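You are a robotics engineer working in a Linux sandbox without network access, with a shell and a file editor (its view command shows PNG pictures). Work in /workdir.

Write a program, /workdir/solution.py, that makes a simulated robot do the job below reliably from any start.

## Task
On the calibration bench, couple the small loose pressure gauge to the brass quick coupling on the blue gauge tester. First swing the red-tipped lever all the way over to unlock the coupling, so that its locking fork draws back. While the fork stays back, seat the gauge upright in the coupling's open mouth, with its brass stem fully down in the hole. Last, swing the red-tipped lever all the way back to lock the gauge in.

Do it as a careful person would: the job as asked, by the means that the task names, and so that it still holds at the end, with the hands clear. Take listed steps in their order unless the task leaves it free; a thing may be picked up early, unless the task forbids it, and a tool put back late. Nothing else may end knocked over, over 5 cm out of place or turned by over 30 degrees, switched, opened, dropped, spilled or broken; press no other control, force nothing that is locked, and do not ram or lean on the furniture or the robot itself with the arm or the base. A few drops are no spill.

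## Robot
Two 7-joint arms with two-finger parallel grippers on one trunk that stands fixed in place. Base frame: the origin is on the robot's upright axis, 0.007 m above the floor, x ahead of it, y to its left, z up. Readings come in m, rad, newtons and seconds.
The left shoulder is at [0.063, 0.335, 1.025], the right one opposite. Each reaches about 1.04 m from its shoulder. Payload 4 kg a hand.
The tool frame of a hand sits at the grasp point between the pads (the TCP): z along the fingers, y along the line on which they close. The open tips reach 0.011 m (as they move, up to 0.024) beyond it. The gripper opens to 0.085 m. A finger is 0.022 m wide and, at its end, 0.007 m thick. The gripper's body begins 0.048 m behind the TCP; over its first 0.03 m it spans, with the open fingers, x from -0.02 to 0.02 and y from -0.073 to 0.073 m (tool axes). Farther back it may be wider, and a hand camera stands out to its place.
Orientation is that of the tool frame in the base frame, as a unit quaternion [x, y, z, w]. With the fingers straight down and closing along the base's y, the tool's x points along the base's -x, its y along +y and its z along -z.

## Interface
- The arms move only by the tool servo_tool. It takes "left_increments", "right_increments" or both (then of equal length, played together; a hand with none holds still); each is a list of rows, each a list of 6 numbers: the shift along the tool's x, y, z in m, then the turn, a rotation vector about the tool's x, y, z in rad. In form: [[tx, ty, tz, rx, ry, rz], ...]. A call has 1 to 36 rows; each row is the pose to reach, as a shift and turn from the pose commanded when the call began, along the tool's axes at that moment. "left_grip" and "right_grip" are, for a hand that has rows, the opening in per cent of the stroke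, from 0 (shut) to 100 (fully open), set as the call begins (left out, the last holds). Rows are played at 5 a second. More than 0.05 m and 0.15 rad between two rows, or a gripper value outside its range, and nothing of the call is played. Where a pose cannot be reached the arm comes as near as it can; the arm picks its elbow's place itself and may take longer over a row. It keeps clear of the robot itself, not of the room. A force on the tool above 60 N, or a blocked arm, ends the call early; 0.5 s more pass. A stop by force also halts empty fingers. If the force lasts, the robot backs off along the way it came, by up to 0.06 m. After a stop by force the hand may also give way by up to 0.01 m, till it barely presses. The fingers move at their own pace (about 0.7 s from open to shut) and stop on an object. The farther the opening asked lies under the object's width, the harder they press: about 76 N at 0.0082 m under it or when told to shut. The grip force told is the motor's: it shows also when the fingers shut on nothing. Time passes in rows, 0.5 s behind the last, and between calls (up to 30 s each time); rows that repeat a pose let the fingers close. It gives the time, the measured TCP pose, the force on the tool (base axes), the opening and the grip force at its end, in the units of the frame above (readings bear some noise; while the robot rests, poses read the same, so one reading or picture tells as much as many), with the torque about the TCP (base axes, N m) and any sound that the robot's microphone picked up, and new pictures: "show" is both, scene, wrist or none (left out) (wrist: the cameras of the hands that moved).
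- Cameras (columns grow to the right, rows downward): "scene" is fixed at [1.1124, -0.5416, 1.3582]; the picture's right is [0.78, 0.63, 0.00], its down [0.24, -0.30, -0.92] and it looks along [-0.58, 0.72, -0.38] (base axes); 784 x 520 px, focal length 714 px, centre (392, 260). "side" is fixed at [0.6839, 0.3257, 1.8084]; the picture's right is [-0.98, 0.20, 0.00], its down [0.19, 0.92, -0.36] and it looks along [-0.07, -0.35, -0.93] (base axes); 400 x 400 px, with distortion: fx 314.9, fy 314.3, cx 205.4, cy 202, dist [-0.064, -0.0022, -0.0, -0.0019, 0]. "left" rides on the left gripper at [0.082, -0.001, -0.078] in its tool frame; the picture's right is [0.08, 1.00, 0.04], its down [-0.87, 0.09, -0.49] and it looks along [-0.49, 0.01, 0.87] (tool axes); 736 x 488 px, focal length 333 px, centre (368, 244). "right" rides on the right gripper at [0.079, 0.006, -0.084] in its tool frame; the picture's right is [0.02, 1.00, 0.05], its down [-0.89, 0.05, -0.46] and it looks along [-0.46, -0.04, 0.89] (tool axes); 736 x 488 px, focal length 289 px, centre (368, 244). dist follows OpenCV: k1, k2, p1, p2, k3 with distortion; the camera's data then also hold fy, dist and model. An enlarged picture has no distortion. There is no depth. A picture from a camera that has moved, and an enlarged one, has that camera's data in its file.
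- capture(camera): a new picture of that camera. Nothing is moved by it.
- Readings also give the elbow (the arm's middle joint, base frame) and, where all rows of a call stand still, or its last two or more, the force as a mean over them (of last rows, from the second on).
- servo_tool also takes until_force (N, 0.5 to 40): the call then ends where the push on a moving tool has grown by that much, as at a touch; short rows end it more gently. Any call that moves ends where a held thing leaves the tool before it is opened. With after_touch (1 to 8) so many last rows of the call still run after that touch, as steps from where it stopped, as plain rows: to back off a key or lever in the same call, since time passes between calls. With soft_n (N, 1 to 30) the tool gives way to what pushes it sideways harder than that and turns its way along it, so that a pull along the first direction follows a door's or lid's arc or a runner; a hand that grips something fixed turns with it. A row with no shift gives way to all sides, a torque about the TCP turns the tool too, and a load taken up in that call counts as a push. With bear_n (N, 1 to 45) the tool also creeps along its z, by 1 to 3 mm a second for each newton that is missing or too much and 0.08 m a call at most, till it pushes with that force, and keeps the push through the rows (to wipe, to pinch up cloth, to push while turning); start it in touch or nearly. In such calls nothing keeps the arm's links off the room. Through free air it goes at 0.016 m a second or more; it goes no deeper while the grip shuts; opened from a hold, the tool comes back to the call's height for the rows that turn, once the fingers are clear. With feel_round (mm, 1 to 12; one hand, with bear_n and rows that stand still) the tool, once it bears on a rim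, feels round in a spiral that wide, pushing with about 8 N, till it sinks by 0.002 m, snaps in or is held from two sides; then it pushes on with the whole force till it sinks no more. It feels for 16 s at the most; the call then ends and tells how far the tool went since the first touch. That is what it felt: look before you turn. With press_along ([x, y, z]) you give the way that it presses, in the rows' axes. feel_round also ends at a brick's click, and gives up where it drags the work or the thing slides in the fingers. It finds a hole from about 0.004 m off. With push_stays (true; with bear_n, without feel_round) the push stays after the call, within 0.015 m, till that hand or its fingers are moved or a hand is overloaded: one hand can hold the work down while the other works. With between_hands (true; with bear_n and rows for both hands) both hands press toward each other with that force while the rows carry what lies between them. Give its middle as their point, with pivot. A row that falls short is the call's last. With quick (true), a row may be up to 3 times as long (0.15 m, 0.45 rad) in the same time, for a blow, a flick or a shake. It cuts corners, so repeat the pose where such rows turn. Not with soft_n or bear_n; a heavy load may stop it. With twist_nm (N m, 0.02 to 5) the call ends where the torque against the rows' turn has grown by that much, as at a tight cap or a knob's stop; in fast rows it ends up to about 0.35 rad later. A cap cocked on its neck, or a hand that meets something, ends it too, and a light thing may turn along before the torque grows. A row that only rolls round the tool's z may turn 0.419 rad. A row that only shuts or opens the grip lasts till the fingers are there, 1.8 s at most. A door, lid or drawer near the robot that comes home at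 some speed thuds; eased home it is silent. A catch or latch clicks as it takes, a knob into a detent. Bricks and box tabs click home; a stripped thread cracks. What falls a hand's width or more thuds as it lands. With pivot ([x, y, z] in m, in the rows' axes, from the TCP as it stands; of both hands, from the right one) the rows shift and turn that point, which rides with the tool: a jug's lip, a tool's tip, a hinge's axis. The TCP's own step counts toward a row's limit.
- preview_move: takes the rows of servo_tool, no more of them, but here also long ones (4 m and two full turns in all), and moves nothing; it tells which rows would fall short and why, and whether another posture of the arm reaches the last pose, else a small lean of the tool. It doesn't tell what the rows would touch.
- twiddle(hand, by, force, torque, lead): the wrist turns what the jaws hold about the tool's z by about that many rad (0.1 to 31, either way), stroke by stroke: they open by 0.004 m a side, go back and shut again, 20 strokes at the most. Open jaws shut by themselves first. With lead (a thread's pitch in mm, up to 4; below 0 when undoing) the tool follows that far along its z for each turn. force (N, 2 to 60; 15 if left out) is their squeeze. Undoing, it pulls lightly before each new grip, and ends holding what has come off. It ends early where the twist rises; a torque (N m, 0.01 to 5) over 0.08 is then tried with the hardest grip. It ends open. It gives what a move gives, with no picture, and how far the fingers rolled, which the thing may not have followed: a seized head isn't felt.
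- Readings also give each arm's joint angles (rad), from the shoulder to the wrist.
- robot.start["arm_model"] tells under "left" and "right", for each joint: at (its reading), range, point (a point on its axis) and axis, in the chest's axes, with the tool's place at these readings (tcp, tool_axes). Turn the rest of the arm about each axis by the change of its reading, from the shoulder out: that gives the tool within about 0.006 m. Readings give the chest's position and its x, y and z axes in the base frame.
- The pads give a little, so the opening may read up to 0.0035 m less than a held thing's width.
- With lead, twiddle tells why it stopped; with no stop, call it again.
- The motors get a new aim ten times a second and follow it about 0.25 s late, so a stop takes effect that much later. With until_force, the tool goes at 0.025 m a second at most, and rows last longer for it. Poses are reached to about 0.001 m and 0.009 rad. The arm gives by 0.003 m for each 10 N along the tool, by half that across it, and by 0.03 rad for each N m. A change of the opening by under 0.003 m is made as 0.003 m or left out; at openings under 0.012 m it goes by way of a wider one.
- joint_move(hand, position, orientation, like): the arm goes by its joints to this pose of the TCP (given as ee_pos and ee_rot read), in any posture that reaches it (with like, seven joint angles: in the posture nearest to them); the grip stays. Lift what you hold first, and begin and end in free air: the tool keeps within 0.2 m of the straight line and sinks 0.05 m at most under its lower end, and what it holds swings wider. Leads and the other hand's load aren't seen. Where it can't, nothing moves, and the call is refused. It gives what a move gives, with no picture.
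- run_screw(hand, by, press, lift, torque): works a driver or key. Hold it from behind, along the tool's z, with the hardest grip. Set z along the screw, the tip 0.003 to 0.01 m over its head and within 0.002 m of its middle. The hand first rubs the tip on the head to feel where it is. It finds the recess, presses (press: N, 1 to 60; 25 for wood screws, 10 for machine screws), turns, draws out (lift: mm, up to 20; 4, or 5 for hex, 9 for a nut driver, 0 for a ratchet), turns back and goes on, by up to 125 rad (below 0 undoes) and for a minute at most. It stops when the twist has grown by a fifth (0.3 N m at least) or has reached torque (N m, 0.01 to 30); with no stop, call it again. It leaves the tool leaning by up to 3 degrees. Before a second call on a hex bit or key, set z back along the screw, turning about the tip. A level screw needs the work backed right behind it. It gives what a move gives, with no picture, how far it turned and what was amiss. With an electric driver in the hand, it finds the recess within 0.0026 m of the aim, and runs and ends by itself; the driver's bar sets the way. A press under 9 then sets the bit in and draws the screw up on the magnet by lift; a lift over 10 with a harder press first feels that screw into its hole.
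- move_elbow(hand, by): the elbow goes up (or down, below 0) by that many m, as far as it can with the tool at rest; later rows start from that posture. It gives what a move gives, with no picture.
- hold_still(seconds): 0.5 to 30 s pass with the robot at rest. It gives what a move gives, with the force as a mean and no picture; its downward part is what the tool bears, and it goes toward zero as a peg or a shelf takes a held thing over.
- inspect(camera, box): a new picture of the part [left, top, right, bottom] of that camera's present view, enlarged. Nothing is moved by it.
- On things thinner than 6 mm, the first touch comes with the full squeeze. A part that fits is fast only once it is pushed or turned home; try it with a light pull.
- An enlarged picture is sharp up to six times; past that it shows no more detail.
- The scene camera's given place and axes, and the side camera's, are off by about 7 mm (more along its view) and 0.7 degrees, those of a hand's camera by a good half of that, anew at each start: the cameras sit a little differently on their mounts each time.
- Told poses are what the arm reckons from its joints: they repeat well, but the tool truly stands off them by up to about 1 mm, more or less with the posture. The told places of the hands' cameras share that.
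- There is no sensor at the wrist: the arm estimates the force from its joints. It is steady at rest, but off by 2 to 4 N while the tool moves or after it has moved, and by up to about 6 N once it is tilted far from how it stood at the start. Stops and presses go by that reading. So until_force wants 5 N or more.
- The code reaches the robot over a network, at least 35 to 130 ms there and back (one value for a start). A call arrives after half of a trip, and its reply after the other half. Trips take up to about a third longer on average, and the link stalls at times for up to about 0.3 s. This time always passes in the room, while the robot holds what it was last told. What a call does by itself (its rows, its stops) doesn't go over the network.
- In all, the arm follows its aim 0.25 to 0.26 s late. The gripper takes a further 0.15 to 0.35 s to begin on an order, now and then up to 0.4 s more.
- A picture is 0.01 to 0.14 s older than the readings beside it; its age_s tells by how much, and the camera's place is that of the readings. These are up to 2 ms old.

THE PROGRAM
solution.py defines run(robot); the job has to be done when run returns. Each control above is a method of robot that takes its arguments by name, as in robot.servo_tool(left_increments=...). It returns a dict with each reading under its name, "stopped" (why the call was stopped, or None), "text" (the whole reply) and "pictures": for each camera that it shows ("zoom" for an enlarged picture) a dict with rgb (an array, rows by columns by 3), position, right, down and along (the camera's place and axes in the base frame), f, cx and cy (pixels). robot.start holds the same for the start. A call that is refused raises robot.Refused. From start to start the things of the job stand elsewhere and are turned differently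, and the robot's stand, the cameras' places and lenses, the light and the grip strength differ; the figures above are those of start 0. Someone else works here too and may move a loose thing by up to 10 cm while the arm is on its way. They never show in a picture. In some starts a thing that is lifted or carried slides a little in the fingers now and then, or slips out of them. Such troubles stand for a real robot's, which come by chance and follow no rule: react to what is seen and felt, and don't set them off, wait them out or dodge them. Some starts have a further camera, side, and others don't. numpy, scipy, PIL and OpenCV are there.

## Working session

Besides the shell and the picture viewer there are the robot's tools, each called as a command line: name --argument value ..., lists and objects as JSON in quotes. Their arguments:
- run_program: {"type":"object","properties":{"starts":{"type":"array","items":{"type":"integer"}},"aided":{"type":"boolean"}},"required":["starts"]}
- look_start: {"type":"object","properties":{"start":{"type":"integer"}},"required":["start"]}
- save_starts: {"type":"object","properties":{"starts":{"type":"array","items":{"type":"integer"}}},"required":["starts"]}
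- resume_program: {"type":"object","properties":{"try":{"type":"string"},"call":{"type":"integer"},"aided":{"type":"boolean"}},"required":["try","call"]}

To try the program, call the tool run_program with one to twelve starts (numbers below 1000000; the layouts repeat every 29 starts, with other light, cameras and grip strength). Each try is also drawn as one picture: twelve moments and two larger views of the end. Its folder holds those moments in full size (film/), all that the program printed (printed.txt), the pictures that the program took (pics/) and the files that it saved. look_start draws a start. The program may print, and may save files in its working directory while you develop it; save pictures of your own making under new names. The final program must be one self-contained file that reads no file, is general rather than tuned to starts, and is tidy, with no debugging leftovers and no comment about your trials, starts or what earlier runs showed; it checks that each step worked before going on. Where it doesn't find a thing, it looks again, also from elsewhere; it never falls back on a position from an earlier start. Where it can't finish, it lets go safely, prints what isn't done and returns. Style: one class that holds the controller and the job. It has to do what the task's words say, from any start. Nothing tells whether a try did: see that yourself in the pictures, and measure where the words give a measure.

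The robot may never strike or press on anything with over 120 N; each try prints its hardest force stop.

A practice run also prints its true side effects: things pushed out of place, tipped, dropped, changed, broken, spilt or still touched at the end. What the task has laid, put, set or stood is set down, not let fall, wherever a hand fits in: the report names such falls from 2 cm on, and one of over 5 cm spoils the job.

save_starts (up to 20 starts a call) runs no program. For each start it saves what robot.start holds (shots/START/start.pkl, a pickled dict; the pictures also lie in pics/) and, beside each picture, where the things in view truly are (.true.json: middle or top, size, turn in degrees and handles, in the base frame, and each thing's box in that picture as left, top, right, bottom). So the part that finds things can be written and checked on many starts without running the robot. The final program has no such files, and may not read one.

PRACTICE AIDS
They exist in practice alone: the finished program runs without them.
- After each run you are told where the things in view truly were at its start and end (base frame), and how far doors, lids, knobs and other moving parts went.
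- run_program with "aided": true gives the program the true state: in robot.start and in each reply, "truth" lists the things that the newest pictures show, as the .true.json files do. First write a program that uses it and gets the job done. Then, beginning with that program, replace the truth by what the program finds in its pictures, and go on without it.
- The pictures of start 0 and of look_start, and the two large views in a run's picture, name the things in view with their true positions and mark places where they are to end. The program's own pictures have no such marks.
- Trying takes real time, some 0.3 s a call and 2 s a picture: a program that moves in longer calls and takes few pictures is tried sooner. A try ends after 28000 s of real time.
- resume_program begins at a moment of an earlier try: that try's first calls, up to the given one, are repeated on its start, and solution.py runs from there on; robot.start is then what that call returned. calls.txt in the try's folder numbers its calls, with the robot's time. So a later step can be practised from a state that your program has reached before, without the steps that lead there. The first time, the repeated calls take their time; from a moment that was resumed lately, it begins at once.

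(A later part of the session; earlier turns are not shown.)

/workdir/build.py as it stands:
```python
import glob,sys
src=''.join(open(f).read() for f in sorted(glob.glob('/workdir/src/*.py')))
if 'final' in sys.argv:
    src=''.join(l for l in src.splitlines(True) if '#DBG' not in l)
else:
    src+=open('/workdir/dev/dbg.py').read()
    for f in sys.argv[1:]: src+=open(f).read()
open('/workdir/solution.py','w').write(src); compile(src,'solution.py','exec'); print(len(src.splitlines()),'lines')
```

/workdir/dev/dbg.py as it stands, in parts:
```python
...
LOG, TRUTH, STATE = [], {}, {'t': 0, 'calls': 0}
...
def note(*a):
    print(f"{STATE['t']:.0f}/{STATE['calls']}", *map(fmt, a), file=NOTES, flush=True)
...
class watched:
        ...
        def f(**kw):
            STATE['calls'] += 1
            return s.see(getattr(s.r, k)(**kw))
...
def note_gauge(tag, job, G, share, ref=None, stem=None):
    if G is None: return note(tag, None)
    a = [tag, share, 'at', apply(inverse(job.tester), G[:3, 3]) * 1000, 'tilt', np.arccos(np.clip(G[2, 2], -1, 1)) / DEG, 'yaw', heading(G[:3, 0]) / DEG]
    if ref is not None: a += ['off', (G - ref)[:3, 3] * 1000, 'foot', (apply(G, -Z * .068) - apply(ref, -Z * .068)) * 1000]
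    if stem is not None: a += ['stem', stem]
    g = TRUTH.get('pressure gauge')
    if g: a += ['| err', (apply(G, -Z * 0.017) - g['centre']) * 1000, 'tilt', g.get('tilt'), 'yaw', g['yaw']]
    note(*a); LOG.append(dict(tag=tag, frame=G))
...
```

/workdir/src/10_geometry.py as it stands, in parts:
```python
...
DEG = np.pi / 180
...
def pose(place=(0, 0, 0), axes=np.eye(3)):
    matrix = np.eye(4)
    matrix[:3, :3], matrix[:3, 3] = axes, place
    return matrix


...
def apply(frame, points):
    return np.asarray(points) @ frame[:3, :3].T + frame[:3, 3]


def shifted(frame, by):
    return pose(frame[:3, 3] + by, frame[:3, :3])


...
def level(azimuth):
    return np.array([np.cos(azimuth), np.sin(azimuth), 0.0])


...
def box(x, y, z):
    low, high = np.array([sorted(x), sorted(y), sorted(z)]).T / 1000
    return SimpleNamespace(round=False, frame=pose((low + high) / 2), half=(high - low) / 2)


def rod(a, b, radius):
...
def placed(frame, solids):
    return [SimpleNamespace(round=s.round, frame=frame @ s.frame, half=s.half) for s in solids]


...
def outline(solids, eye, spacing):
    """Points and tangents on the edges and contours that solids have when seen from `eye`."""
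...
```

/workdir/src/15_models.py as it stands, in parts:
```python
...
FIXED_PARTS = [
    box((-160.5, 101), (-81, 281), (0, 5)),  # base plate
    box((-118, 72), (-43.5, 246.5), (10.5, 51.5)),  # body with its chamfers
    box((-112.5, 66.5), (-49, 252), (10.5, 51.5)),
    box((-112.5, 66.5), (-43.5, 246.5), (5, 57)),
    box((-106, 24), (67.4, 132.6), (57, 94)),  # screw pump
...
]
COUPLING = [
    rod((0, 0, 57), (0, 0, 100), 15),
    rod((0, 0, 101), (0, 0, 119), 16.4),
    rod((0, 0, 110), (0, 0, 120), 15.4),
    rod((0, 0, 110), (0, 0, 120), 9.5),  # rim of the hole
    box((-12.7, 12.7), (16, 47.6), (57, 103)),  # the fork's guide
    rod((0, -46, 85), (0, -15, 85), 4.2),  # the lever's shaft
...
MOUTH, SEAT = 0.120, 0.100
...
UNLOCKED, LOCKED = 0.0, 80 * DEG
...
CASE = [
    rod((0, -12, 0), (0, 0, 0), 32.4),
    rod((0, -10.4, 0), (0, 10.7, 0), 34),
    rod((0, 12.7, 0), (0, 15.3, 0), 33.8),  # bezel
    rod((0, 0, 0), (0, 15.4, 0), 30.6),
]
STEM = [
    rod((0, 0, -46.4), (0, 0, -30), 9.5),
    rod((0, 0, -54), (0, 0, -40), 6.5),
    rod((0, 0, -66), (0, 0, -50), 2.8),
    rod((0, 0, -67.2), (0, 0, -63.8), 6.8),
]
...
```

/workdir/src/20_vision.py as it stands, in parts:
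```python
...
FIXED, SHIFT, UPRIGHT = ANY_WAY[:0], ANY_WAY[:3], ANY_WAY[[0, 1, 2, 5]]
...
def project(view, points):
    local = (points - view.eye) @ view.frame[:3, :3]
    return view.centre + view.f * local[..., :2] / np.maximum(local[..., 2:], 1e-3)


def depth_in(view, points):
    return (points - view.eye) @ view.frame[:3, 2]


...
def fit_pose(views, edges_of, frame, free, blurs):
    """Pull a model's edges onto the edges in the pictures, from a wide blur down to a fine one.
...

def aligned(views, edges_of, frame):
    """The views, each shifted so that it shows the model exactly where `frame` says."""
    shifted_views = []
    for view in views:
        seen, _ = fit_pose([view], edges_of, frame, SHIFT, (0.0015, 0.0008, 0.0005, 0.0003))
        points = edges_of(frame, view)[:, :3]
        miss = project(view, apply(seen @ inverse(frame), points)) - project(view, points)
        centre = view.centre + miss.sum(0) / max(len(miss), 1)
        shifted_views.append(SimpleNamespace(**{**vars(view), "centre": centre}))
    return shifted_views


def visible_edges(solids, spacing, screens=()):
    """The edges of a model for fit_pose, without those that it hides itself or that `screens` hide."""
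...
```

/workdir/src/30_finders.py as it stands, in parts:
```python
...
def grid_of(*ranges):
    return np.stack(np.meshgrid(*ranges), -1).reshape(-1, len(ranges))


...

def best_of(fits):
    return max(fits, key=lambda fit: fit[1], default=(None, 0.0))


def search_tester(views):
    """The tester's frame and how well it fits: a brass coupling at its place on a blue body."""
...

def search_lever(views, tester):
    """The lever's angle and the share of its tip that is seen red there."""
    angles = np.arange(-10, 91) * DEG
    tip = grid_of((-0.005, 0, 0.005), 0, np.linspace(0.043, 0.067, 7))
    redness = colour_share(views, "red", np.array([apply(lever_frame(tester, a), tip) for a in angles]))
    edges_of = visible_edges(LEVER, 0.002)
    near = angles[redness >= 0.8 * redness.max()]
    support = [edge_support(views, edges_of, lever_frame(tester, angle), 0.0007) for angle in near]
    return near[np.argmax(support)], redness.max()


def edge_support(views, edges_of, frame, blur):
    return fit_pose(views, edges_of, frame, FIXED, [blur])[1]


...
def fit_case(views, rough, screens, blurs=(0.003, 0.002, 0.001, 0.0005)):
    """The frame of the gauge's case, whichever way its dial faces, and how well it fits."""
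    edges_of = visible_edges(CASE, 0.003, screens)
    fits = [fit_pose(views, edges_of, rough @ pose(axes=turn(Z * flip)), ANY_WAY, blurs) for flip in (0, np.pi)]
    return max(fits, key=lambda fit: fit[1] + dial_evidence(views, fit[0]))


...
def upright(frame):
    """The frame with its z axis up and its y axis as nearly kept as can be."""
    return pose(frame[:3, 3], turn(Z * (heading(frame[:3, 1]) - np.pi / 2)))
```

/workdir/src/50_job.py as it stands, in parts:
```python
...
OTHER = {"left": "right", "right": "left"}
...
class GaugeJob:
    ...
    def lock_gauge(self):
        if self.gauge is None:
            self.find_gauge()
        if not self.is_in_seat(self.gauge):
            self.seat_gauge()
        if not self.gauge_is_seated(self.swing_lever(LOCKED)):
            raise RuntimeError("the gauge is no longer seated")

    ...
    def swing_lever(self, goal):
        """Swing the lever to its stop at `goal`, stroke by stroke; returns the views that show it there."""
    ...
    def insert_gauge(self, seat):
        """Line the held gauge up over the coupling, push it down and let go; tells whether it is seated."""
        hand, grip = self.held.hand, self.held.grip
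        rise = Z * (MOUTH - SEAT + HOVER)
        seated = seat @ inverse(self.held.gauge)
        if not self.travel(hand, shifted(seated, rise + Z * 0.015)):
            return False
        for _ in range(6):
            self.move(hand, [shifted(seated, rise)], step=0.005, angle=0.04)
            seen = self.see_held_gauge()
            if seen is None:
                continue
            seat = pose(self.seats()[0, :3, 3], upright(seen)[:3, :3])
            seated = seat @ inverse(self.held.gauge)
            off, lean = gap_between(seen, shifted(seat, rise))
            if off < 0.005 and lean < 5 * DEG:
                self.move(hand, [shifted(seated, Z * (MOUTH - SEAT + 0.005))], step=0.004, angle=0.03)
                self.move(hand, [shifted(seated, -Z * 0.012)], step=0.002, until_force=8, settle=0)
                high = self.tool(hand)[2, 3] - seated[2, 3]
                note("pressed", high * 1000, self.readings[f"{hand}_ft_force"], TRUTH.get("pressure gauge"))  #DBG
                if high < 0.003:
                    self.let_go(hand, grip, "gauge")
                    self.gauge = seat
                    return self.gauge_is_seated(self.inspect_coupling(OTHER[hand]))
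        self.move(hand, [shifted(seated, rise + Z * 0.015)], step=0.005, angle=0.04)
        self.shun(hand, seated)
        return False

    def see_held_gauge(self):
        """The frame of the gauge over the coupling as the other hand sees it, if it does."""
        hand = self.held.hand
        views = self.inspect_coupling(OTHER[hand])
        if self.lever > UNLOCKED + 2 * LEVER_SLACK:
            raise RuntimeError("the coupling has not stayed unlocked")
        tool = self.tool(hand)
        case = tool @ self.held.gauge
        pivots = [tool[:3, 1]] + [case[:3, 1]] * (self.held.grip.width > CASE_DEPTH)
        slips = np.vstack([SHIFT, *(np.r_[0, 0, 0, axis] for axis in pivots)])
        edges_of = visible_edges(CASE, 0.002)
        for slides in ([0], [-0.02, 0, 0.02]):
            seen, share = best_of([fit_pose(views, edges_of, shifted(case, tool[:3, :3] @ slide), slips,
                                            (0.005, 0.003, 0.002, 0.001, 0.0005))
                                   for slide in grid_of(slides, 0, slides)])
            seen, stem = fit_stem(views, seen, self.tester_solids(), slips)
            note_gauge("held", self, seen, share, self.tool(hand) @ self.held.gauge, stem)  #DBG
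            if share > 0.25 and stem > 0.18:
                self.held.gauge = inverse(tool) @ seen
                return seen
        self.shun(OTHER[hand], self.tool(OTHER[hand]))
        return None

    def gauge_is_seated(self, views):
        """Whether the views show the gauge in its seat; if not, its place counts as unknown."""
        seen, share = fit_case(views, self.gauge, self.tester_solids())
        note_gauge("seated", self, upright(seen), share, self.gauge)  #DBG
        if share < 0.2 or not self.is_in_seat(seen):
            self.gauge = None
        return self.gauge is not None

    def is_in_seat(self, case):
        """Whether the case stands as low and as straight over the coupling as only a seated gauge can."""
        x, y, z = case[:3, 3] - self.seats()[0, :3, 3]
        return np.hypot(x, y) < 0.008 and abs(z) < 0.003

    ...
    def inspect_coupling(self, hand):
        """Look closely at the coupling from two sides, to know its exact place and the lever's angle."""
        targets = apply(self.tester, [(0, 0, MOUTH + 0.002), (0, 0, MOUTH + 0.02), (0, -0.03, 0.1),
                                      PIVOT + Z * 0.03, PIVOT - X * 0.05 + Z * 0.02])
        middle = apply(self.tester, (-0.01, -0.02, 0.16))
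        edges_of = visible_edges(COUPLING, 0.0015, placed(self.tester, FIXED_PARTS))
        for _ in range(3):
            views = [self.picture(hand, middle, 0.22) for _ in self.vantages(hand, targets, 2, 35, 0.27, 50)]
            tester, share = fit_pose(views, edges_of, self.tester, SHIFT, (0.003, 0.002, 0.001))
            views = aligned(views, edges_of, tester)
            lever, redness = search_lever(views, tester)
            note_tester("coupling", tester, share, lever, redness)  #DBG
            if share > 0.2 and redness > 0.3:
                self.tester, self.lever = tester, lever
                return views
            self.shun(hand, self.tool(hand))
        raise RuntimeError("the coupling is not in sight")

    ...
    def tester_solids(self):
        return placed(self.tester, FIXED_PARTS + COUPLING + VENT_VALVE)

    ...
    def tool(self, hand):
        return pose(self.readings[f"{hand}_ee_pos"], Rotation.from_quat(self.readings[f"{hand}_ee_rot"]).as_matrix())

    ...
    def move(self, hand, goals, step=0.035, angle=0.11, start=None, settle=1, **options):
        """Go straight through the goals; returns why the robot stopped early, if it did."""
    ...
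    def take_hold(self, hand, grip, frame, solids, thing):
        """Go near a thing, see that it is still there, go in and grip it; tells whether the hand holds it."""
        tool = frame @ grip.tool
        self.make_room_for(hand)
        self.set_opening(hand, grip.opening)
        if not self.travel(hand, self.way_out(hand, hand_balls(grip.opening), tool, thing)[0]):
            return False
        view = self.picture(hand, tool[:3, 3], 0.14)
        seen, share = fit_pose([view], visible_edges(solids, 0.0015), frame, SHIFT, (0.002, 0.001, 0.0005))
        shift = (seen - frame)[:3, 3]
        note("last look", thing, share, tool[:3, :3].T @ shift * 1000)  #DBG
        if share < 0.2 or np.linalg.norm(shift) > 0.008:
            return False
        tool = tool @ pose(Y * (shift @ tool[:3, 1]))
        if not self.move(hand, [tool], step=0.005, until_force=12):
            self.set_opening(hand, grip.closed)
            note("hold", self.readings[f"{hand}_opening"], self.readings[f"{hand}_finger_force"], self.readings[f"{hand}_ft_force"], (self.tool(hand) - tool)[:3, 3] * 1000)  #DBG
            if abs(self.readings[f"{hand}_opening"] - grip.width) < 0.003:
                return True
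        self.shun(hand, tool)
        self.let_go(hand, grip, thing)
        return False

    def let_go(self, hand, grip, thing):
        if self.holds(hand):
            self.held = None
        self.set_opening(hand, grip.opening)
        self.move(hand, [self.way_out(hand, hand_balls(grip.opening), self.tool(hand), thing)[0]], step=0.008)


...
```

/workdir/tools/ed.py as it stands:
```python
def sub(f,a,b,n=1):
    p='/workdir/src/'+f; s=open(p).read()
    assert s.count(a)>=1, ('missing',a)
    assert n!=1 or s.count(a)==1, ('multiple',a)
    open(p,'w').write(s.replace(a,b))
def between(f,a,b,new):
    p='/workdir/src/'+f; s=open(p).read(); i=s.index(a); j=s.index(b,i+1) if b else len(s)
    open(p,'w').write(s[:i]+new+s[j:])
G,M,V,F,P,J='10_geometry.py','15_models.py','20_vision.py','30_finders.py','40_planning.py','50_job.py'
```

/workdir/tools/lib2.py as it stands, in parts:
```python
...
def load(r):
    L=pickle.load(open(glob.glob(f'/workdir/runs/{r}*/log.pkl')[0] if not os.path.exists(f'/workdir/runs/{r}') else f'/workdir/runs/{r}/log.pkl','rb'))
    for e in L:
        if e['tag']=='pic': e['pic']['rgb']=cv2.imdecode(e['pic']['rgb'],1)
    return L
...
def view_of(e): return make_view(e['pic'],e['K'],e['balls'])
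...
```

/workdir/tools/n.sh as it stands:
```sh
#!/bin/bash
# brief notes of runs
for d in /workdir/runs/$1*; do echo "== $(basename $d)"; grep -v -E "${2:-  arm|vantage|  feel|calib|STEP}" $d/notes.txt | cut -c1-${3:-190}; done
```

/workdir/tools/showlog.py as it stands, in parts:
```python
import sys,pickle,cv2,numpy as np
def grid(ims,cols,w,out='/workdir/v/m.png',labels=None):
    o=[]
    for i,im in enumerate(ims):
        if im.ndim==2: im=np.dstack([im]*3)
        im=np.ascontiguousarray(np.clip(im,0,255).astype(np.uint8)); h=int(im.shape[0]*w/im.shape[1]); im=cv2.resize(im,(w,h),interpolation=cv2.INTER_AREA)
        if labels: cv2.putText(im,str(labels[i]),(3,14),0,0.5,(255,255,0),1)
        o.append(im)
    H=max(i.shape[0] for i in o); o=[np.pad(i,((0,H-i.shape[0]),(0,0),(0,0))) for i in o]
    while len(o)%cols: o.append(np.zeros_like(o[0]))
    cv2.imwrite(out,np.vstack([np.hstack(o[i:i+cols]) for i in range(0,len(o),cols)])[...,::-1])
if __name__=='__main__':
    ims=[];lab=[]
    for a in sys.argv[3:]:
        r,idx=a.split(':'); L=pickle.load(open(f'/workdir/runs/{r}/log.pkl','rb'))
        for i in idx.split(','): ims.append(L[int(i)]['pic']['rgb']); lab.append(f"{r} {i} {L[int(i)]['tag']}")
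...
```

run_program --starts '[4,5,7,8]' --aided true

```text
start 4: the program ran to its end; ended at 328 s after 185 calls; force stops 0; side effects: none; picture: runs/020_start4/film.png
truly, at the start (base frame, m): gauge comparator port lock middle [0.887, 0.018, 0.944], turned to 80.0 degrees (shut 0.0, open 80.0); pressure gauge middle [0.847, -0.135, 0.905], turned -41.0 degrees; gauge comparator test port top [0.914, 0.077, 0.954], turned -84.0 degrees; gauge comparator screw pump middle [0.651, 0.151, 0.996], turned to -0.0 degrees (shut 0.0, open 3600.0); gauge comparator vent valve middle [0.778, 0.275, 0.922], turned to 0.0 degrees (shut 0.0, open 90.0)
truly, at the end (base frame, m): gauge comparator port lock middle [0.887, 0.018, 0.944], turned to 80.0 degrees (shut 0.0, open 80.0); pressure gauge middle [0.915, 0.076, 1.005], turned -14.0 degrees; gauge comparator test port top [0.914, 0.077, 0.954], turned -84.0 degrees; temperature probe middle [0.768, -0.387, 0.932], turned -75.0 degrees; temperature probe middle [0.761, -0.315, 0.932], turned -96.0 degrees
truly, parts that move: gauge comparator port lock turns from 0 (shut) to 80 (open) degrees: 80 at the start, -0 to 80 on the way, 80 at the end; gauge comparator screw pump turns from 0 (shut) to 3600 (open) degrees: -0 at the start, -0 to -0 on the way, -0 at the end; gauge comparator vent valve turns from 0 (shut) to 90 (open) degrees: 0 at the start, 0 to 0 on the way, 0 at the end; gauge comparator locking fork slides from 0 (shut) to 18 (open) mm: 18 at the start, 0 to 18 on the way, 18 at the end; dry block calibrator power switch turns from 0 (shut) to 56 (open) degrees: -0 at the start, -0 to -0 on the way, -0 at the end; dry block calibrator heat knob turns from 0 (shut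) to 120 (open) degrees: 0 at the start, 0 to 0 on the way, 0 at the end; calibration bench gauges drawer slides from 0 (shut) to 326 (open) mm: 61 at the start, 61 to 61 on the way, 61 at the end; calibration bench sensors drawer slides from 0 (shut) to 326 (open) mm: 0 at the start, 0 to 0 on the way, 0 at the end

start 5: the program ran to its end; ended at 478 s after 252 calls; force stops 0; side effects: none; picture: runs/020_start5/film.png
truly, at the start (base frame, m): gauge comparator port lock middle [0.902, 0.056, 0.943], turned to 80.0 degrees (shut 0.0, open 80.0); pressure gauge middle [0.908, -0.093, 0.903], turned 143.0 degrees; gauge comparator test port top [0.939, 0.11, 0.952], turned -94.0 degrees; temperature probe middle [0.714, -0.247, 0.93], turned -53.0 degrees; temperature probe middle [0.73, -0.145, 0.93], turned -93.0 degrees; temperature probe middle [0.743, -0.384, 0.93], turned -128.0 degrees; gauge comparator screw pump middle [0.691, 0.227, 0.994], turned to -0.0 degrees (shut 0.0, open 3600.0)
truly, at the end (base frame, m): gauge comparator port lock middle [0.902, 0.056, 0.943], turned to 80.0 degrees (shut 0.0, open 80.0); pressure gauge middle [0.938, 0.11, 1.003], turned 166.0 degrees; gauge comparator test port top [0.939, 0.11, 0.952], turned -94.0 degrees; temperature probe middle [0.743, -0.384, 0.93], turned -128.0 degrees; temperature probe middle [0.714, -0.247, 0.93], turned -53.0 degrees; gauge comparator screw pump middle [0.691, 0.227, 0.994], turned to -0.0 degrees (shut 0.0, open 3600.0)
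truly, parts that move: gauge comparator port lock turns from 0 (shut) to 80 (open) degrees: 80 at the start, -0 to 80 on the way, 80 at the end; gauge comparator screw pump turns from 0 (shut) to 3600 (open) degrees: -0 at the start, -0 to -0 on the way, -0 at the end; dry block calibrator power switch turns from 0 (shut) to 56 (open) degrees: -0 at the start, -0 to -0 on the way, -0 at the end; dry block calibrator heat knob turns from 0 (shut) to 120 (open) degrees: 0 at the start, 0 to 0 on the way, 0 at the end; gauge comparator locking fork slides from 0 (shut) to 18 (open) mm: 18 at the start, -0 to 18 on the way, 18 at the end; calibration bench gauges drawer slides from 0 (shut) to 326 (open) mm: 54.8 at the start, 54.8 to 54.8 on the way, 54.8 at the end; gauge comparator vent valve turns from 0 (shut) to 90 (open) degrees: 0 at the start, 0 to 0 on the way, 0 at the end; vibration calibrator power switch turns from 0 (shut) to 56 (open) degrees: -0 at the start, -0 to -0 on the way, -0 at the end

start 7: the program ran to its end; ended at 349 s after 192 calls; force stops 0; side effects: none; picture: runs/020_start7/film.png
truly, at the start (base frame, m): gauge comparator port lock middle [0.798, 0.006, 0.937], turned to 80.0 degrees (shut 0.0, open 80.0); pressure gauge middle [0.591, -0.194, 0.897], turned 124.0 degrees; gauge comparator test port top [0.827, 0.064, 0.946], turned -86.0 degrees; gauge comparator screw pump middle [0.566, 0.146, 0.988], turned to -0.0 degrees (shut 0.0, open 3600.0); temperature probe middle [0.684, -0.225, 0.924], turned -47.0 degrees; temperature probe middle [0.701, -0.329, 0.924], turned -114.0 degrees; gauge comparator vent valve middle [0.696, 0.265, 0.914], turned to 0.0 degrees (shut 0.0, open 90.0); temperature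 probe middle [0.687, -0.397, 0.924], turned -86.0 degrees
truly, at the end (base frame, m): gauge comparator port lock middle [0.798, 0.006, 0.937], turned to 80.0 degrees (shut 0.0, open 80.0); pressure gauge middle [0.827, 0.063, 0.997], turned 164.0 degrees; gauge comparator test port top [0.827, 0.064, 0.946], turned -86.0 degrees; temperature probe middle [0.687, -0.397, 0.924], turned -86.0 degrees; temperature probe middle [0.701, -0.329, 0.924], turned -114.0 degrees; temperature probe middle [0.684, -0.225, 0.924], turned -47.0 degrees
truly, parts that move: gauge comparator port lock turns from 0 (shut) to 80 (open) degrees: 80 at the start, 0 to 80 on the way, 80 at the end; gauge comparator screw pump turns from 0 (shut) to 3600 (open) degrees: -0 at the start, -0 to -0 on the way, -0 at the end; gauge comparator vent valve turns from 0 (shut) to 90 (open) degrees: 0 at the start, 0 to 0 on the way, 0 at the end; dry block calibrator power switch turns from 0 (shut) to 56 (open) degrees: -0 at the start, -0 to -0 on the way, -0 at the end; dry block calibrator heat knob turns from 0 (shut) to 120 (open) degrees: 0 at the start, 0 to 0 on the way, 0 at the end; gauge comparator locking fork slides from 0 (shut) to 18 (open) mm: 18 at the start, 0 to 18 on the way, 18 at the end; calibration bench gauges drawer slides from 0 (shut) to 326 (open) mm: 0 at the start, 0 to 0 on the way, 0 at the end; calibration bench adaptors drawer slides from 0 (shut) to 326 (open) mm: 46.4 at the start, 46.4 to 46.4 on the way, 46.4 at the end

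start 8: the program ran to its end; ended at 350 s after 175 calls; force stops 0; side effects: none; picture: runs/020_start8/film.png
truly, at the start (base frame, m): gauge comparator port lock middle [0.86, 0.025, 0.94], turned to 80.0 degrees (shut 0.0, open 80.0); pressure gauge middle [0.732, -0.092, 0.9], turned 22.0 degrees; gauge comparator test port top [0.894, 0.08, 0.949], turned -91.0 degrees; gauge comparator screw pump middle [0.64, 0.184, 0.991], turned to -0.0 degrees (shut 0.0, open 3600.0); temperature probe middle [0.709, -0.177, 0.927], turned -61.0 degrees
truly, at the end (base frame, m): gauge comparator port lock middle [0.86, 0.025, 0.94], turned to 80.0 degrees (shut 0.0, open 80.0); pressure gauge middle [0.893, 0.079, 1.0], turned 69.0 degrees; gauge comparator test port top [0.894, 0.08, 0.949], turned -91.0 degrees; temperature probe middle [0.723, -0.402, 0.927], turned -70.0 degrees; temperature probe middle [0.696, -0.298, 0.927], turned -106.0 degrees; gauge comparator screw pump middle [0.64, 0.184, 0.991], turned to -0.0 degrees (shut 0.0, open 3600.0)
truly, parts that move: gauge comparator port lock turns from 0 (shut) to 80 (open) degrees: 80 at the start, -0 to 80 on the way, 80 at the end; gauge comparator screw pump turns from 0 (shut) to 3600 (open) degrees: -0 at the start, -0 to -0 on the way, -0 at the end; dry block calibrator power switch turns from 0 (shut) to 56 (open) degrees: -0 at the start, -0 to -0 on the way, -0 at the end; dry block calibrator heat knob turns from 0 (shut) to 120 (open) degrees: 0 at the start, 0 to 0 on the way, 0 at the end; gauge comparator locking fork slides from 0 (shut) to 18 (open) mm: 18 at the start, -0 to 18 on the way, 18 at the end; calibration bench gauges drawer slides from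 0 (shut) to 326 (open) mm: 54.6 at the start, 54.6 to 54.6 on the way, 54.6 at the end; vibration calibrator power switch turns from 0 (shut) to 56 (open) degrees: -0 at the start, -0 to -0 on the way, -0 at the end; gauge comparator vent valve turns from 0 (shut) to 90 (open) degrees: 0 at the start, 0 to 0 on the way, 0 at the end
```

```bash
cd /workdir && cat > tools/b.sh <<'EOF'
#!/bin/bash
/workdir/tools/n.sh "$1" "  arm|  elbow|vantage|  feel|calib|STEP|last look|hold|rough|fine|tester|coupling|pressed|STOP.*changed by as|seated|probe|stroke${2:+|$2}" ${3:-150}
EOF
chmod +x tools/b.sh; tools/b.sh 020; grep -h "  elbow" runs/020_start[45]/notes.txt | cut -c1-100 | head -30; sed -n '/^102\/47/,/^113\/57/p' runs/014_start1/notes.txt | cut -c1-140
```

```text
== 020_start4
56/33 SHORT right hand would fall short: row 9, 10, 11 (row 9: joint 7 at its end (1 is at the shoulder); short by 0.01 m and 0.035 rad; another postu
179/97 pick left 0.024 0 cost 0.339 (az -41 tilt 60 roll 0) seat (az -14 tilt 60 roll -0)
221/124 held 0.469 at [-0.6 1.1 200.1] tilt 1.8 yaw 166.0 off [-0.9 1.2 -2.4] foot [1.0 0.7 -2.3] stem 0.315 | err [-1.7 1.4 -0.2] tilt 2 yaw -14.0
== 020_start5
157/84 pick right 0.068 1.2 cost 12.5 (az 35 tilt 42 roll -23) seat False
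190/98 aside 0.309 [-140.0 -120.0 68.0] (az 33 tilt 42 roll -23)
250/134 pick left 0.024 0 cost 0.104 (az -39 tilt 70 roll 0) seat (az -14 tilt 70 roll -0)
295/160 held 0.531 at [0.5 0.5 198.8] tilt 3.4 yaw -13.7 off [1.1 -3.7 -2.4] foot [5.2 -4.7 -2.3] stem 0.293 | err [1.0 -3.4 0.4] tilt 3 yaw 166.0
306/170 held 0.549 at [0.2 -1.2 199.6] tilt 4.0 yaw -13.6 off [-0.7 -0.7 -2.2] foot [4.2 -1.9 -2.1] stem 0.266 | err [0.9 -5.0 0.6] tilt 4 yaw 166.0
== 020_start7
161/84 pick left 0.024 0 cost 0.0322 (az -56 tilt 50 roll -0) seat (az -16 tilt 50 roll 0)
214/112 held 0.55 at [0.6 0.5 200.8] tilt 0.239 yaw -16.0 off [0.4 0.9 -2.1] foot [0.3 0.9 -2.1] stem 0.323 | err [0.4 1.0 -0.0] tilt 0 yaw 164.0
227/123 held 0.554 at [0.3 -0.2 201.8] tilt 0.551 yaw -15.9 off [-0.2 -0.2 0.3] foot [-0.1 -0.2 0.3] stem 0.332 | err [-0.3 1.2 0.1] tilt 1 yaw 164.0
240/134 held 0.544 at [-0.3 -1.1 202.0] tilt 0.19 yaw -16.0 off [-0.1 -1.0 0.2] foot [0.2 -1.0 0.2] stem 0.302 | err [0.3 -0.1 0.6] tilt 0 yaw 164.0
== 020_start8
200/97 pick left 0.068 1.5 cost 2.1 (az -68 tilt 50 roll -0) seat (az -21 tilt 50 roll 0)
255/125 held 0.549 at [-0.5 -0.1 201.8] tilt 0.783 yaw -110.8 off [-0.6 -0.7 -0.0] foot [-0.3 -0.1 -0.0] stem 0.433 | err [0.1 -0.0 -0.2] tilt 0 yaw 7
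41/27   elbow right 0.108 [1.8 -0.2 2.0 1.8 -0.8 0.7 1.3] 143.6 1.7
95/51   elbow left 0.105 [-0.2 0.6 -0.4 1.4 -0.8 0.4 1.2] 136.8 1.8
113/60   elbow right 0.109 [0.3 0.7 -0.3 1.5 -0.6 -0.5 0.2] 133.6 2.2
177/95   elbow right 0.0659 [-0.2 0.7 -0.3 1.5 -1.5 0.4 2.0] 135.9 1.1
242/136   elbow right 0.0566 [1.3 0.6 0.4 2.0 -1.1 -0.8 0.5] 137.8 0.616
320/180   elbow right 0.0983 [-0.4 0.8 -0.8 1.5 -1.1 0.2 1.7] 133.0 1.2
65/34   elbow right 0.0943 [-3.0 -0.6 -2.4 1.3 -1.4 1.3 1.6] 135.8 1.3
82/44   elbow left 0.149 [-0.2 0.8 -0.3 1.1 -0.8 0.7 1.3] 133.0 0.641
96/51   elbow left 0.101 [0.1 0.7 -0.2 1.5 0.0 -0.4 0.2] 134.7 0.25
118/60   elbow left 0.0691 [0.6 0.6 0.4 1.4 0.1 0.4 -0.4] 138.2 0.507
233/126   elbow left 0.0652 [1.5 0.3 0.7 1.9 1.1 0.4 -1.6] 142.8 1.6
260/138   elbow left 0.131 [1.2 0.7 0.7 1.7 -0.9 -0.3 0.2] 133.3 0.477
287/153   elbow right 0.117 [-2.1 -0.6 -2.3 1.9 -3.0 0.4 2.5] 136.8 2.5
291/155   elbow right 0.135 [-2.0 -1.1 -2.1 1.7 -3.0 0.6 2.2] 121.5 4.3
321/177   elbow right 0.0547 [-2.9 -0.7 -2.9 1.5 -1.7 0.7 2.0] 135.6 0.409
326/182   elbow right 0.134 [-1.7 -1.1 -1.9 1.7 -2.9 0.3 1.9] 121.7 0.474
332/184   elbow right 0.159 [-2.0 -0.9 -2.8 1.4 -1.4 -0.9 0.7] 127.4 0.986
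410/217   elbow right 0.0724 [0.8 0.7 0.4 1.8 -0.4 -0.8 0.3] 133.7 0.937
458/242   elbow left 0.184 [0.8 0.9 0.3 1.7 -0.6 -0.8 0.1] 127.6 0.714
102/47 stroke left 41.9 0 cost 1.8 (az 4 tilt 82 roll -0)
107/50   arm left [0.1 0.9 -0.4 2.0 2.6 1.3 -2.7] elbow z 130.0 off 0.624 0.428
107/51 last look lever 0.44 [-7.5 -0.7 9.1]
107/51 vantage left 14.7 36.0 0.27 cost 0.242 0.242
109/53   arm left [0.2 0.6 -0.5 2.0 2.1 1.0 -2.4] elbow z 138.1 off 1.1 0.262
109/54 vantage left -57.3 47.0 0.27 cost 0.578 2.0
113/56   arm left [-0.8 0.8 -0.7 1.4 2.6 -0.7 -1.7] elbow z 132.7 off 1.6 0.299
113/57 coupling 0.498 [840.7 237.1 841.9] 3.6 err [-0.3 0.1 -0.1] 0.175 lever 44.0 0.977 true 43.9
```

```bash
cd /workdir && grep -hE "held|pressed|STOP|coupling" runs/020_start[57]/notes.txt | sed "s/'name': 'pressure gauge', //; s/'size': \[0.068, 0.024, 0.102\], //" | cut -c1-170; grep -h "pressed" runs/014*/notes.txt runs/020_start[48]/notes.txt | cut -c1-50
```

```text
82/45 coupling 0.593 [939.3 110.3 852.0] -3.9 err [0.3 0.3 0.0] 0.0911 lever 80.0 0.884 true 80.0
82/45 STEP unlocking the coupling
157/84 coupling 0.532 [939.1 110.1 851.8] -3.9 err [0.1 0.1 -0.2] 0.0911 lever 0 0.953 true 0.1
197/102 STOP stopped in row 12 (right hand): the force on the tool changed by as mu [-1.7 -0.8 -0.7]
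295/160 coupling 0.474 [939.5 106.3 853.6] -3.9 err [0.8 -3.6 1.6] 0.0911 lever 1.0 0.977 true 0.1
295/160 held 0.531 at [0.5 0.5 198.8] tilt 3.4 yaw -13.7 off [1.1 -3.7 -2.4] foot [5.2 -4.7 -2.3] stem 0.293 | err [1.0 -3.4 0.4] tilt 3 yaw 166.0
299/162 STOP stopped in row 8 (left hand): the force on the tool changed by as much [0.2 -1.4 2.7]
299/162 pressed 21.6 [0.2 -1.4 2.7] {'centre': [0.939, 0.109, 1.023], 'yaw': 166.0, 'tilt': 5, 'foot_top_z': [0.969, 1.077], 't': 162}
306/170 coupling 0.414 [939.7 106.5 853.0] -3.9 err [0.9 -3.5 1.0] 0.0911 lever 0 0.977 true 0.1
306/170 held 0.549 at [0.2 -1.2 199.6] tilt 4.0 yaw -13.6 off [-0.7 -0.7 -2.2] foot [4.2 -1.9 -2.1] stem 0.266 | err [0.9 -5.0 0.6] tilt 4 yaw 166.0
313/172 STOP stopped in row 19 (left hand): the force on the tool changed by as muc [0.7 -0.9 1.8]
313/172 pressed -0.189 [0.7 -0.9 1.8] {'centre': [0.939, 0.111, 1.003], 'yaw': 166.0, 'tilt': 0, 'foot_top_z': [0.952, 1.054], 't': 172}
334/186 coupling 0.496 [940.5 106.9 851.0] -3.9 err [1.8 -3.0 -1.0] 0.0911 lever 1.0 0.977 true 0.1
464/248 coupling 0.468 [939.0 110.1 852.2] -3.9 err [-0.0 0.1 0.2] 0.0911 lever 80.0 0.953 true 80.0
75/45 coupling 0.526 [826.5 63.5 846.4] 4.0 err [-0.5 -0.5 0.4] 0.00135 lever 80.0 0.953 true 80.0
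75/45 STEP unlocking the coupling
161/84 coupling 0.525 [826.4 63.1 846.5] 4.0 err [-0.6 -0.9 0.5] 0.00135 lever 0 0.953 true 0.1
214/112 coupling 0.505 [826.8 63.4 846.2] 4.0 err [-0.2 -0.6 0.2] 0.00135 lever 0 0.953 true 0.1
214/112 held 0.55 at [0.6 0.5 200.8] tilt 0.239 yaw -16.0 off [0.4 0.9 -2.1] foot [0.3 0.9 -2.1] stem 0.323 | err [0.4 1.0 -0.0] tilt 0 yaw 164.0
218/114 STOP stopped in row 8 (left hand): the force on the tool changed by as much [1.4 -0.1 -0.2]
218/114 pressed 19.0 [1.4 -0.1 -0.2] {'centre': [0.826, 0.062, 1.017], 'yaw': 164.0, 'tilt': 1, 'foot_top_z': [0.965, 1.068], 't': 114}
227/123 coupling 0.503 [826.5 63.3 846.4] 4.0 err [-0.6 -0.7 0.4] 0.00135 lever 0 0.953 true 0.1
227/123 held 0.554 at [0.3 -0.2 201.8] tilt 0.551 yaw -15.9 off [-0.2 -0.2 0.3] foot [-0.1 -0.2 0.3] stem 0.332 | err [-0.3 1.2 0.1] tilt 1 yaw 164.0
232/125 STOP stopped in row 8 (left hand): the force on the tool changed by as much [1.2 0.8 0.8]
232/125 pressed 19.1 [1.2 0.8 0.8] {'centre': [0.826, 0.062, 1.017], 'yaw': 164.0, 'tilt': 0, 'foot_top_z': [0.966, 1.068], 't': 125}
240/134 coupling 0.506 [826.5 63.0 846.6] 4.0 err [-0.6 -0.9 0.6] 0.00135 lever 0 0.953 true 0.1
240/134 held 0.544 at [-0.3 -1.1 202.0] tilt 0.19 yaw -16.0 off [-0.1 -1.0 0.2] foot [0.2 -1.0 0.2] stem 0.302 | err [0.3 -0.1 0.6] tilt 0 yaw 164.0
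247/136 STOP stopped in row 19 (left hand): the force on the tool changed by as muc [1.6 -0.1 1.7]
247/136 pressed -0.96 [1.6 -0.1 1.7] {'centre': [0.827, 0.063, 0.997], 'yaw': 164.0, 'tilt': 0, 'foot_top_z': [0.946, 1.048], 't': 136}
260/147 coupling 0.425 [826.6 63.0 846.3] 4.0 err [-0.5 -0.9 0.3] 0.00135 lever 0 0.953 true 0.1
342/189 coupling 0.458 [826.9 63.2 846.3] 4.0 err [-0.1 -0.8 0.3] 0.00135 lever 80.0 0.907 true 80.0
220/98 pressed -1.7 [1.4 -0.6 0.5] {'name': 'press
198/96 pressed 0.179 [2.5 0.0 0.2] {'name': 'press
234/98 pressed 0.524 [-2.0 0.3 0.0] {'name': 'pres
292/130 pressed -0.108 [-0.6 -1.2 1.8] {'name': 'p
204/88 pressed 0.58 [2.0 1.7 0.8] {'name': 'pressu
227/126 pressed -0.738 [-1.1 -0.7 -0.1] {'name': '
262/127 pressed 0.199 [1.6 -1.1 -0.3] {'name': 'pr
```

```bash
cd /workdir/tools && cat > held.py <<'EOF'
import lib2
from lib2 import *
np.set_printoptions(precision=1)
ims=[];E=[]
for r in sorted(glob.glob('/workdir/runs/01[2-4]*/log.pkl')+glob.glob('/workdir/runs/02*/log.pkl')):
    r=r.split('/')[-2]; L=load(r)
    for i,x in enumerate(L):
        if x['tag']!='held': continue
        es=[e for e in L[:i] if e['tag']=='pic'][-2:]; T=[e for e in L[:i] if e['tag']=='coupling'][-1]['frame']; G=x['frame']
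        views=aligned([view_of(e) for e in es],visible_edges(COUPLING,0.0015,placed(T,FIXED_PARTS)),T)
        tr=es[-1]['truth']
        if not tr: continue
        rel=np.array(tr['pressure gauge']['centre'])-tr['gauge comparator test port']['top']
        err=lambda G:(apply(G,-Z*0.017)-apply(T,Z*0.1)-rel)[:2]*1000
        scr=placed(T,FIXED_PARTS+COUPLING)+placed(G,CASE)
        G2,s2=best_of([fit_pose(views,visible_edges(STEM,0.0005,scr),shifted(G,d),SHIFT,(0.001,0.0006,0.0004,0.0003)) for d in [0*X]])
        print(r,es[-1]['call'],err(G),err(G2),(G2-G)[:3,3]*1000,round(s2,2)); E.append(np.r_[err(G),err(G2)])
        if r=='020_start7' and es[-1]['call'] in(112,134):
            for v in views:
                c=apply(G,-Z*0.055); u=project(v,c); k=320/(v.f*0.05/depth_in(v,c))
                M=np.array([[k,0,160-u[0]*k],[0,k,320-u[1]*k]]); im=cv2.warpAffine(v.rgb.clip(0,255).astype(np.uint8),M,(320,600),flags=cv2.INTER_CUBIC)
                for p in project(v,np.vstack([visible_edges(CASE+STEM,0.0015)(G,v),visible_edges(COUPLING,0.002)(T,v)])[:,:3]): cv2.circle(im,tuple(np.rint(M@np.r_[p,1]).astype(int)),1,(255,0,255),-1)
                ims.append(im)
print(np.sqrt((np.array(E)**2).mean(0)).round(2).tolist()); grid(ims,4,320)
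EOF
python3 held.py
```

```text
012_start10 90 [ 0.7 -0.1] [ 0.8 -0.1] [0.  0.  0.1] 0.35
012_start10 97 [0.3 0.4] [0.1 0.1] [-0.2 -0.3  0.3] 0.31
013_start0 108 [-0.5  0.4] [-0.5  0.4] [ 0.  -0.   0.4] 0.36
013_start17 124 [ 0.3 -0.1] [-0.  -0.7] [-0.3 -0.6  0.9] 0.31
013_start22 85 [-0.1  0.1] [-0.2 -0.6] [-0.2 -0.7  0.9] 0.35
014_start1 96 [ 0.6 -1.2] [-1.  -0.1] [-1.5  1.1  2. ] 0.45
014_start2 94 [-0.7  0.2] [-0.6  0.3] [0.  0.  0.1] 0.29
014_start3 96 [-0.4 -0.4] [-0.6 -0.7] [-0.2 -0.4  0.5] 0.38
014_start5 128 [-0.1 -0.6] [-0.3 -0.7] [-0.2 -0.1  0.6] 0.41
014_start6 86 [-0.2 -0.4] [-0.5 -0.7] [-0.3 -0.3  0.3] 0.35
020_start4 124 [0.8 0.9] [0.6 0.6] [-0.2 -0.3  0.4] 0.28
020_start5 160 [0.5 0.3] [0.2 0.3] [-0.2 -0.   0.7] 0.31
020_start5 170 [ 0.3 -1.4] [ 0.3 -1.1] [0.  0.3 0.6] 0.34
020_start7 112 [0.6 1.6] [0.7 1.8] [0.1 0.2 0.3] 0.3
020_start7 123 [0.3 1.9] [0.3 2. ] [0.1 0.1 0.3] 0.31
020_start7 134 [0.8 0.9] [0.7 0.9] [-0.   0.   0.7] 0.31
020_start8 125 [ 0.7 -0.9] [ 0.4 -1.1] [-0.3 -0.2  0.3] 0.38
[0.5, 0.87, 0.53, 0.9]
```

View /workdir/v/m.png

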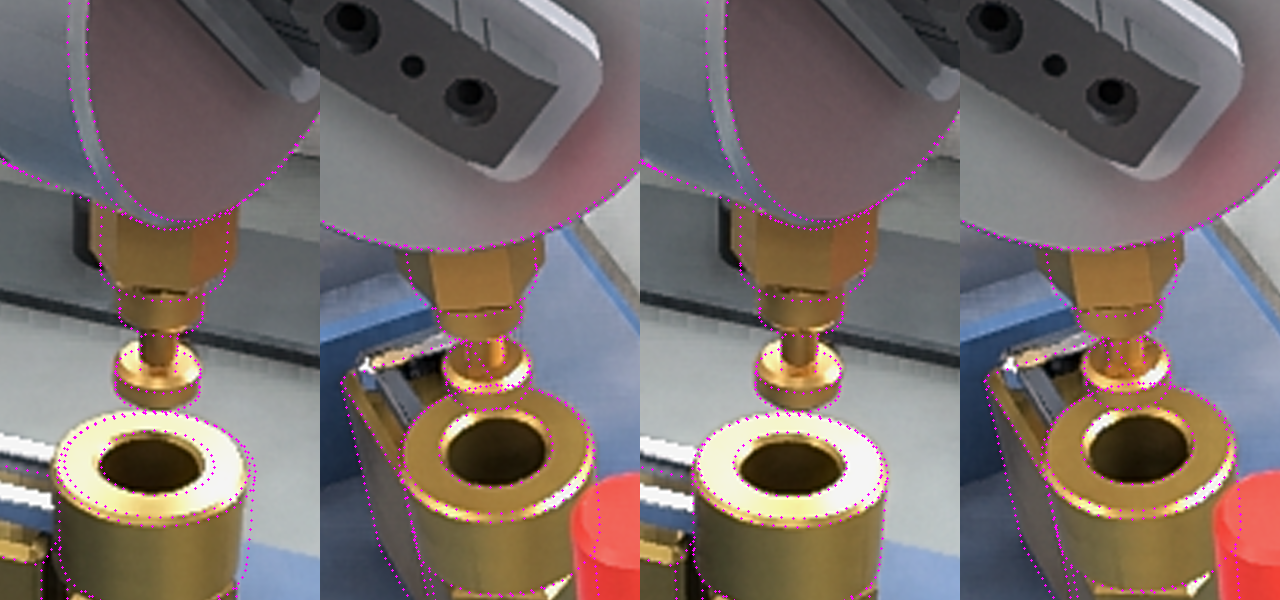

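```bash
cd /workdir/tools && cat > /tmp/a.py <<'EOF'
import lib2
from lib2 import *
np.set_printoptions(precision=2)
S=[]
for r in sorted(glob.glob('/workdir/runs/014*/log.pkl')+glob.glob('/workdir/runs/02*/log.pkl')):
    r=r.split('/')[-2]
    if r=='014_start4': continue
    L=load(r)
    for i,x in enumerate(L):
        if x['tag']!='held': continue
        es=[e for e in L[:i] if e['tag']=='pic'][-2:]; T=[e for e in L[:i] if e['tag']=='coupling'][-1]['frame']
        S+=[(view_of(e),T) for e in es]; break
def model(p):
    sol=[rod((0,0,p[0]),(0,0,p[1]),p[2]),rod((0,0,110),(0,0,120),p[3]),rod((0,0,110),(0,0,120),p[4])]
    ve=visible_edges(sol,0.001); hole=[rod((0,0,p[5]-0.001),(0,0,p[5]),p[6])]
    return lambda f,v: np.vstack([ve(f,v),outline(placed(f,hole),v.eye,0.001)])
p=np.array([101,119,16.4,15.4,9.5,118.8,8.2])
for it in range(3):
    fits=[best_of([fit_pose([v],model(p),shifted(T,v.frame[:3,:3]@d),SHIFT,(0.0008,0.0005,0.0003)) for d in grid_of((-.001,0,.001),(-.001,0,.001),0)]) for v,T in S]
    S=[(v,f[0]) for (v,_),f in zip(S,fits)]; print(np.mean([f[1] for f in fits]))
    sc=lambda p: np.mean([edge_support([v],model(p),T,0.0002) for v,T in S])
    for k in range(7):
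        ds=np.array([-0.8,-0.4,-0.15,0,0.15,0.4,0.8]); p=p+np.eye(7)[k]*ds[np.argmax([sc(p+np.eye(7)[k]*d) for d in ds])]
    print(p,sc(p))
EOF
python3 - < /tmp/a.py
```

```text
0.4968346049598568
[101.   118.6   16.4   15.4    9.1  118.95   8.05] 0.5238356367336858
0.5263814634865983
[101.   118.75  16.4   15.4    9.1  118.95   8.05] 0.5263130602986063
0.5281359715876613
[101.   118.75  16.4   15.4    9.1  118.95   8.05] 0.5269609381519991
```

```bash
cd /workdir/tools && cat > /tmp/e.py <<'EOF'
from ed import *
between(M,'COUPLING = [','    box((-12.7','''SLEEVE = [
    rod((0, 0, 101), (0, 0, 118.75), 16.4),
    rod((0, 0, 110), (0, 0, 120), 15.4),
    rod((0, 0, 110), (0, 0, 120), 9.1),  # rim of the mouth
]
HOLE = [rod((0, 0, 118.9), (0, 0, 119), 8.05)]
COUPLING = SLEEVE + [
    rod((0, 0, 57), (0, 0, 100), 15),
''')
sub(F,'''def search_lever(''','''def mouth_edges(tester, view):
    """The edges round the coupling's mouth, for fit_pose."""
    return np.vstack([visible_edges(SLEEVE, 0.001)(tester, view), outline(placed(tester, HOLE), view.eye, 0.001)])


def search_lever(''')
sub(V,'''        seen, _ = fit_pose([view], edges_of, frame, SHIFT, (0.0015, 0.0008, 0.0005, 0.0003))
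''','''        nudges = grid_of((-0.0012, 0, 0.0012), (-0.0012, 0, 0.0012), 0) @ view.frame[:3, :3].T
        seen, _ = best_of([fit_pose([view], edges_of, shifted(frame, nudge), SHIFT, (0.001, 0.0005, 0.0003))
                           for nudge in nudges])
''')
b='''def best_of(fits):
    return max(fits, key=lambda fit: fit[1], default=(None, 0.0))


'''
sub(F,b,''); sub(V,'def aligned(',b+'def aligned(')
sub(J,'''            views = aligned(views, edges_of, tester)
''','''            tester, _ = fit_pose(views, mouth_edges, tester, SHIFT, (0.001, 0.0006))
            views = aligned(views, mouth_edges, tester)
''')
between(J,'''            if off < 0.005 and lean < 5 * DEG:''','''        self.move(hand, [shifted(seated, rise + Z * 0.015)], step=0.005''','''            if off < 0.005 and lean < 5 * DEG and self.press_home(hand, seated):
                if self.shows_seated(self.inspect_coupling(OTHER[hand]), seat):
                    self.let_go(hand, grip, "gauge")
                    self.gauge = seat
                    return self.confirm_seated(self.inspect_coupling(OTHER[hand]))
''')
sub(J,'''    def see_held_gauge(''','''    def press_home(self, hand, seated):
        """Push the stem into the mouth, trying all round if it meets the rim; tells whether the hand got down."""
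        for aside in [0 * X, *(level(sixths * np.pi / 3) * 0.0017 for sixths in (0, 3, 1, 4, 2, 5))]:
            self.move(hand, [shifted(seated, aside + Z * (MOUTH - SEAT + 0.005))], step=0.004, angle=0.03)
            self.move(hand, [shifted(seated, aside - Z * 0.01)], step=0.0015, until_force=8, settle=0)
            note("pressed", (self.tool(hand) - seated)[:3, 3] * 1000, self.readings[f"{hand}_ft_force"], TRUTH.get("pressure gauge", {}).get("centre"))  #DBG
            if self.tool(hand)[2, 3] - seated[2, 3] < 0.008:
                return True
        return False

    def see_held_gauge(''')
between(J,'    def gauge_is_seated','    def is_in_seat','''    def confirm_seated(self, views):
        """Whether the views show the gauge in its seat; if not, its place counts as unknown."""
        if not self.shows_seated(views, self.gauge):
            self.gauge = None
        return self.gauge is not None

    def shows_seated(self, views, seat):
        case, share = fit_case(views, seat, self.tester_solids())
        note_gauge("seated", self, upright(case), share, seat)  #DBG
        return share > 0.25 and self.is_in_seat(case)

''')
sub(J,'self.gauge_is_seated(self.swing_lever(LOCKED))','self.confirm_seated(self.swing_lever(LOCKED))')
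between(J,'''        seen, share = fit_pose([view], visible_edges(solids, 0.0015)''','''        tool = tool @ pose(Y''','''        across = np.linalg.svd([tool[:3, 3] - view.eye])[2][1:] @ SHIFT
        seen, share = fit_pose([view], visible_edges(solids, 0.0015), frame, across, (0.002, 0.001, 0.0005))
        shift = (seen - frame)[:3, 3]
        note("last look", thing, share, tool[:3, :3].T @ shift * 1000)  #DBG
        if share < 0.25 or np.linalg.norm(shift) > 0.007:
            return False
''')
EOF
python3 - < /tmp/e.py; sed -i 's/views=aligned(\[view_of(e) for e in es\],.*/views=[view_of(e) for e in es]; T=fit_pose(views,mouth_edges,T,SHIFT,(0.001,0.0006))[0]; views=aligned(views,mouth_edges,T); G=fit_pose(views,visible_edges(CASE,0.002),G,SHIFT,(0.002,0.001,0.0005))[0]; G=fit_stem(views,G,placed(T,COUPLING),np.vstack([SHIFT,np.r_[0,0,0,G[:3,1]]]))[0]/' held.py; python3 held.py | cut -c1-45; cd ..; python3 build.py
```

```text
012_start10 90 [0.9 0.3] [0.9 0.3] [-0.  -0. 
012_start10 97 [0.4 0.6] [0.1 0.3] [-0.2 -0.3
013_start0 108 [-0.2  0.4] [-0.2  0.5] [0.  0
013_start17 124 [ 0.3 -0. ] [ 0.1 -0.1] [-0.2
013_start22 85 [ 0.2 -0.4] [-0. -1.] [-0.2 -0
014_start1 96 [ 0.4 -1.2] [-1.  -0.2] [-1.4  
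014_start2 94 [-0.8  0.5] [-0.8  0.5] [0.  0.
014_start3 96 [-0.3 -0.1] [-0.5 -0.4] [-0.2 -
014_start5 128 [ 0.5 -0.3] [ 0.3 -0.4] [-0.2 
014_start6 86 [-0.2 -0.3] [-0.6 -0.6] [-0.3 -
020_start4 124 [0.6 0.4] [0.3 0.1] [-0.3 -0.3
020_start5 160 [ 0.3 -0.1] [0.2 0.1] [-0.1  0
020_start5 170 [ 0.6 -0.9] [ 0.6 -0.6] [0.  0
020_start7 112 [0.2 0.2] [0.2 0.3] [0.  0.1 0
020_start7 123 [-0.1  0.6] [-0.1  0.6] [-0.  
020_start7 134 [0.7 0.7] [0.7 0.8] [-0.   0.1
020_start8 125 [ 0.9 -0.5] [ 0.6 -0.8] [-0.3 
[0.52, 0.54, 0.51, 0.51]
1556 lines
```

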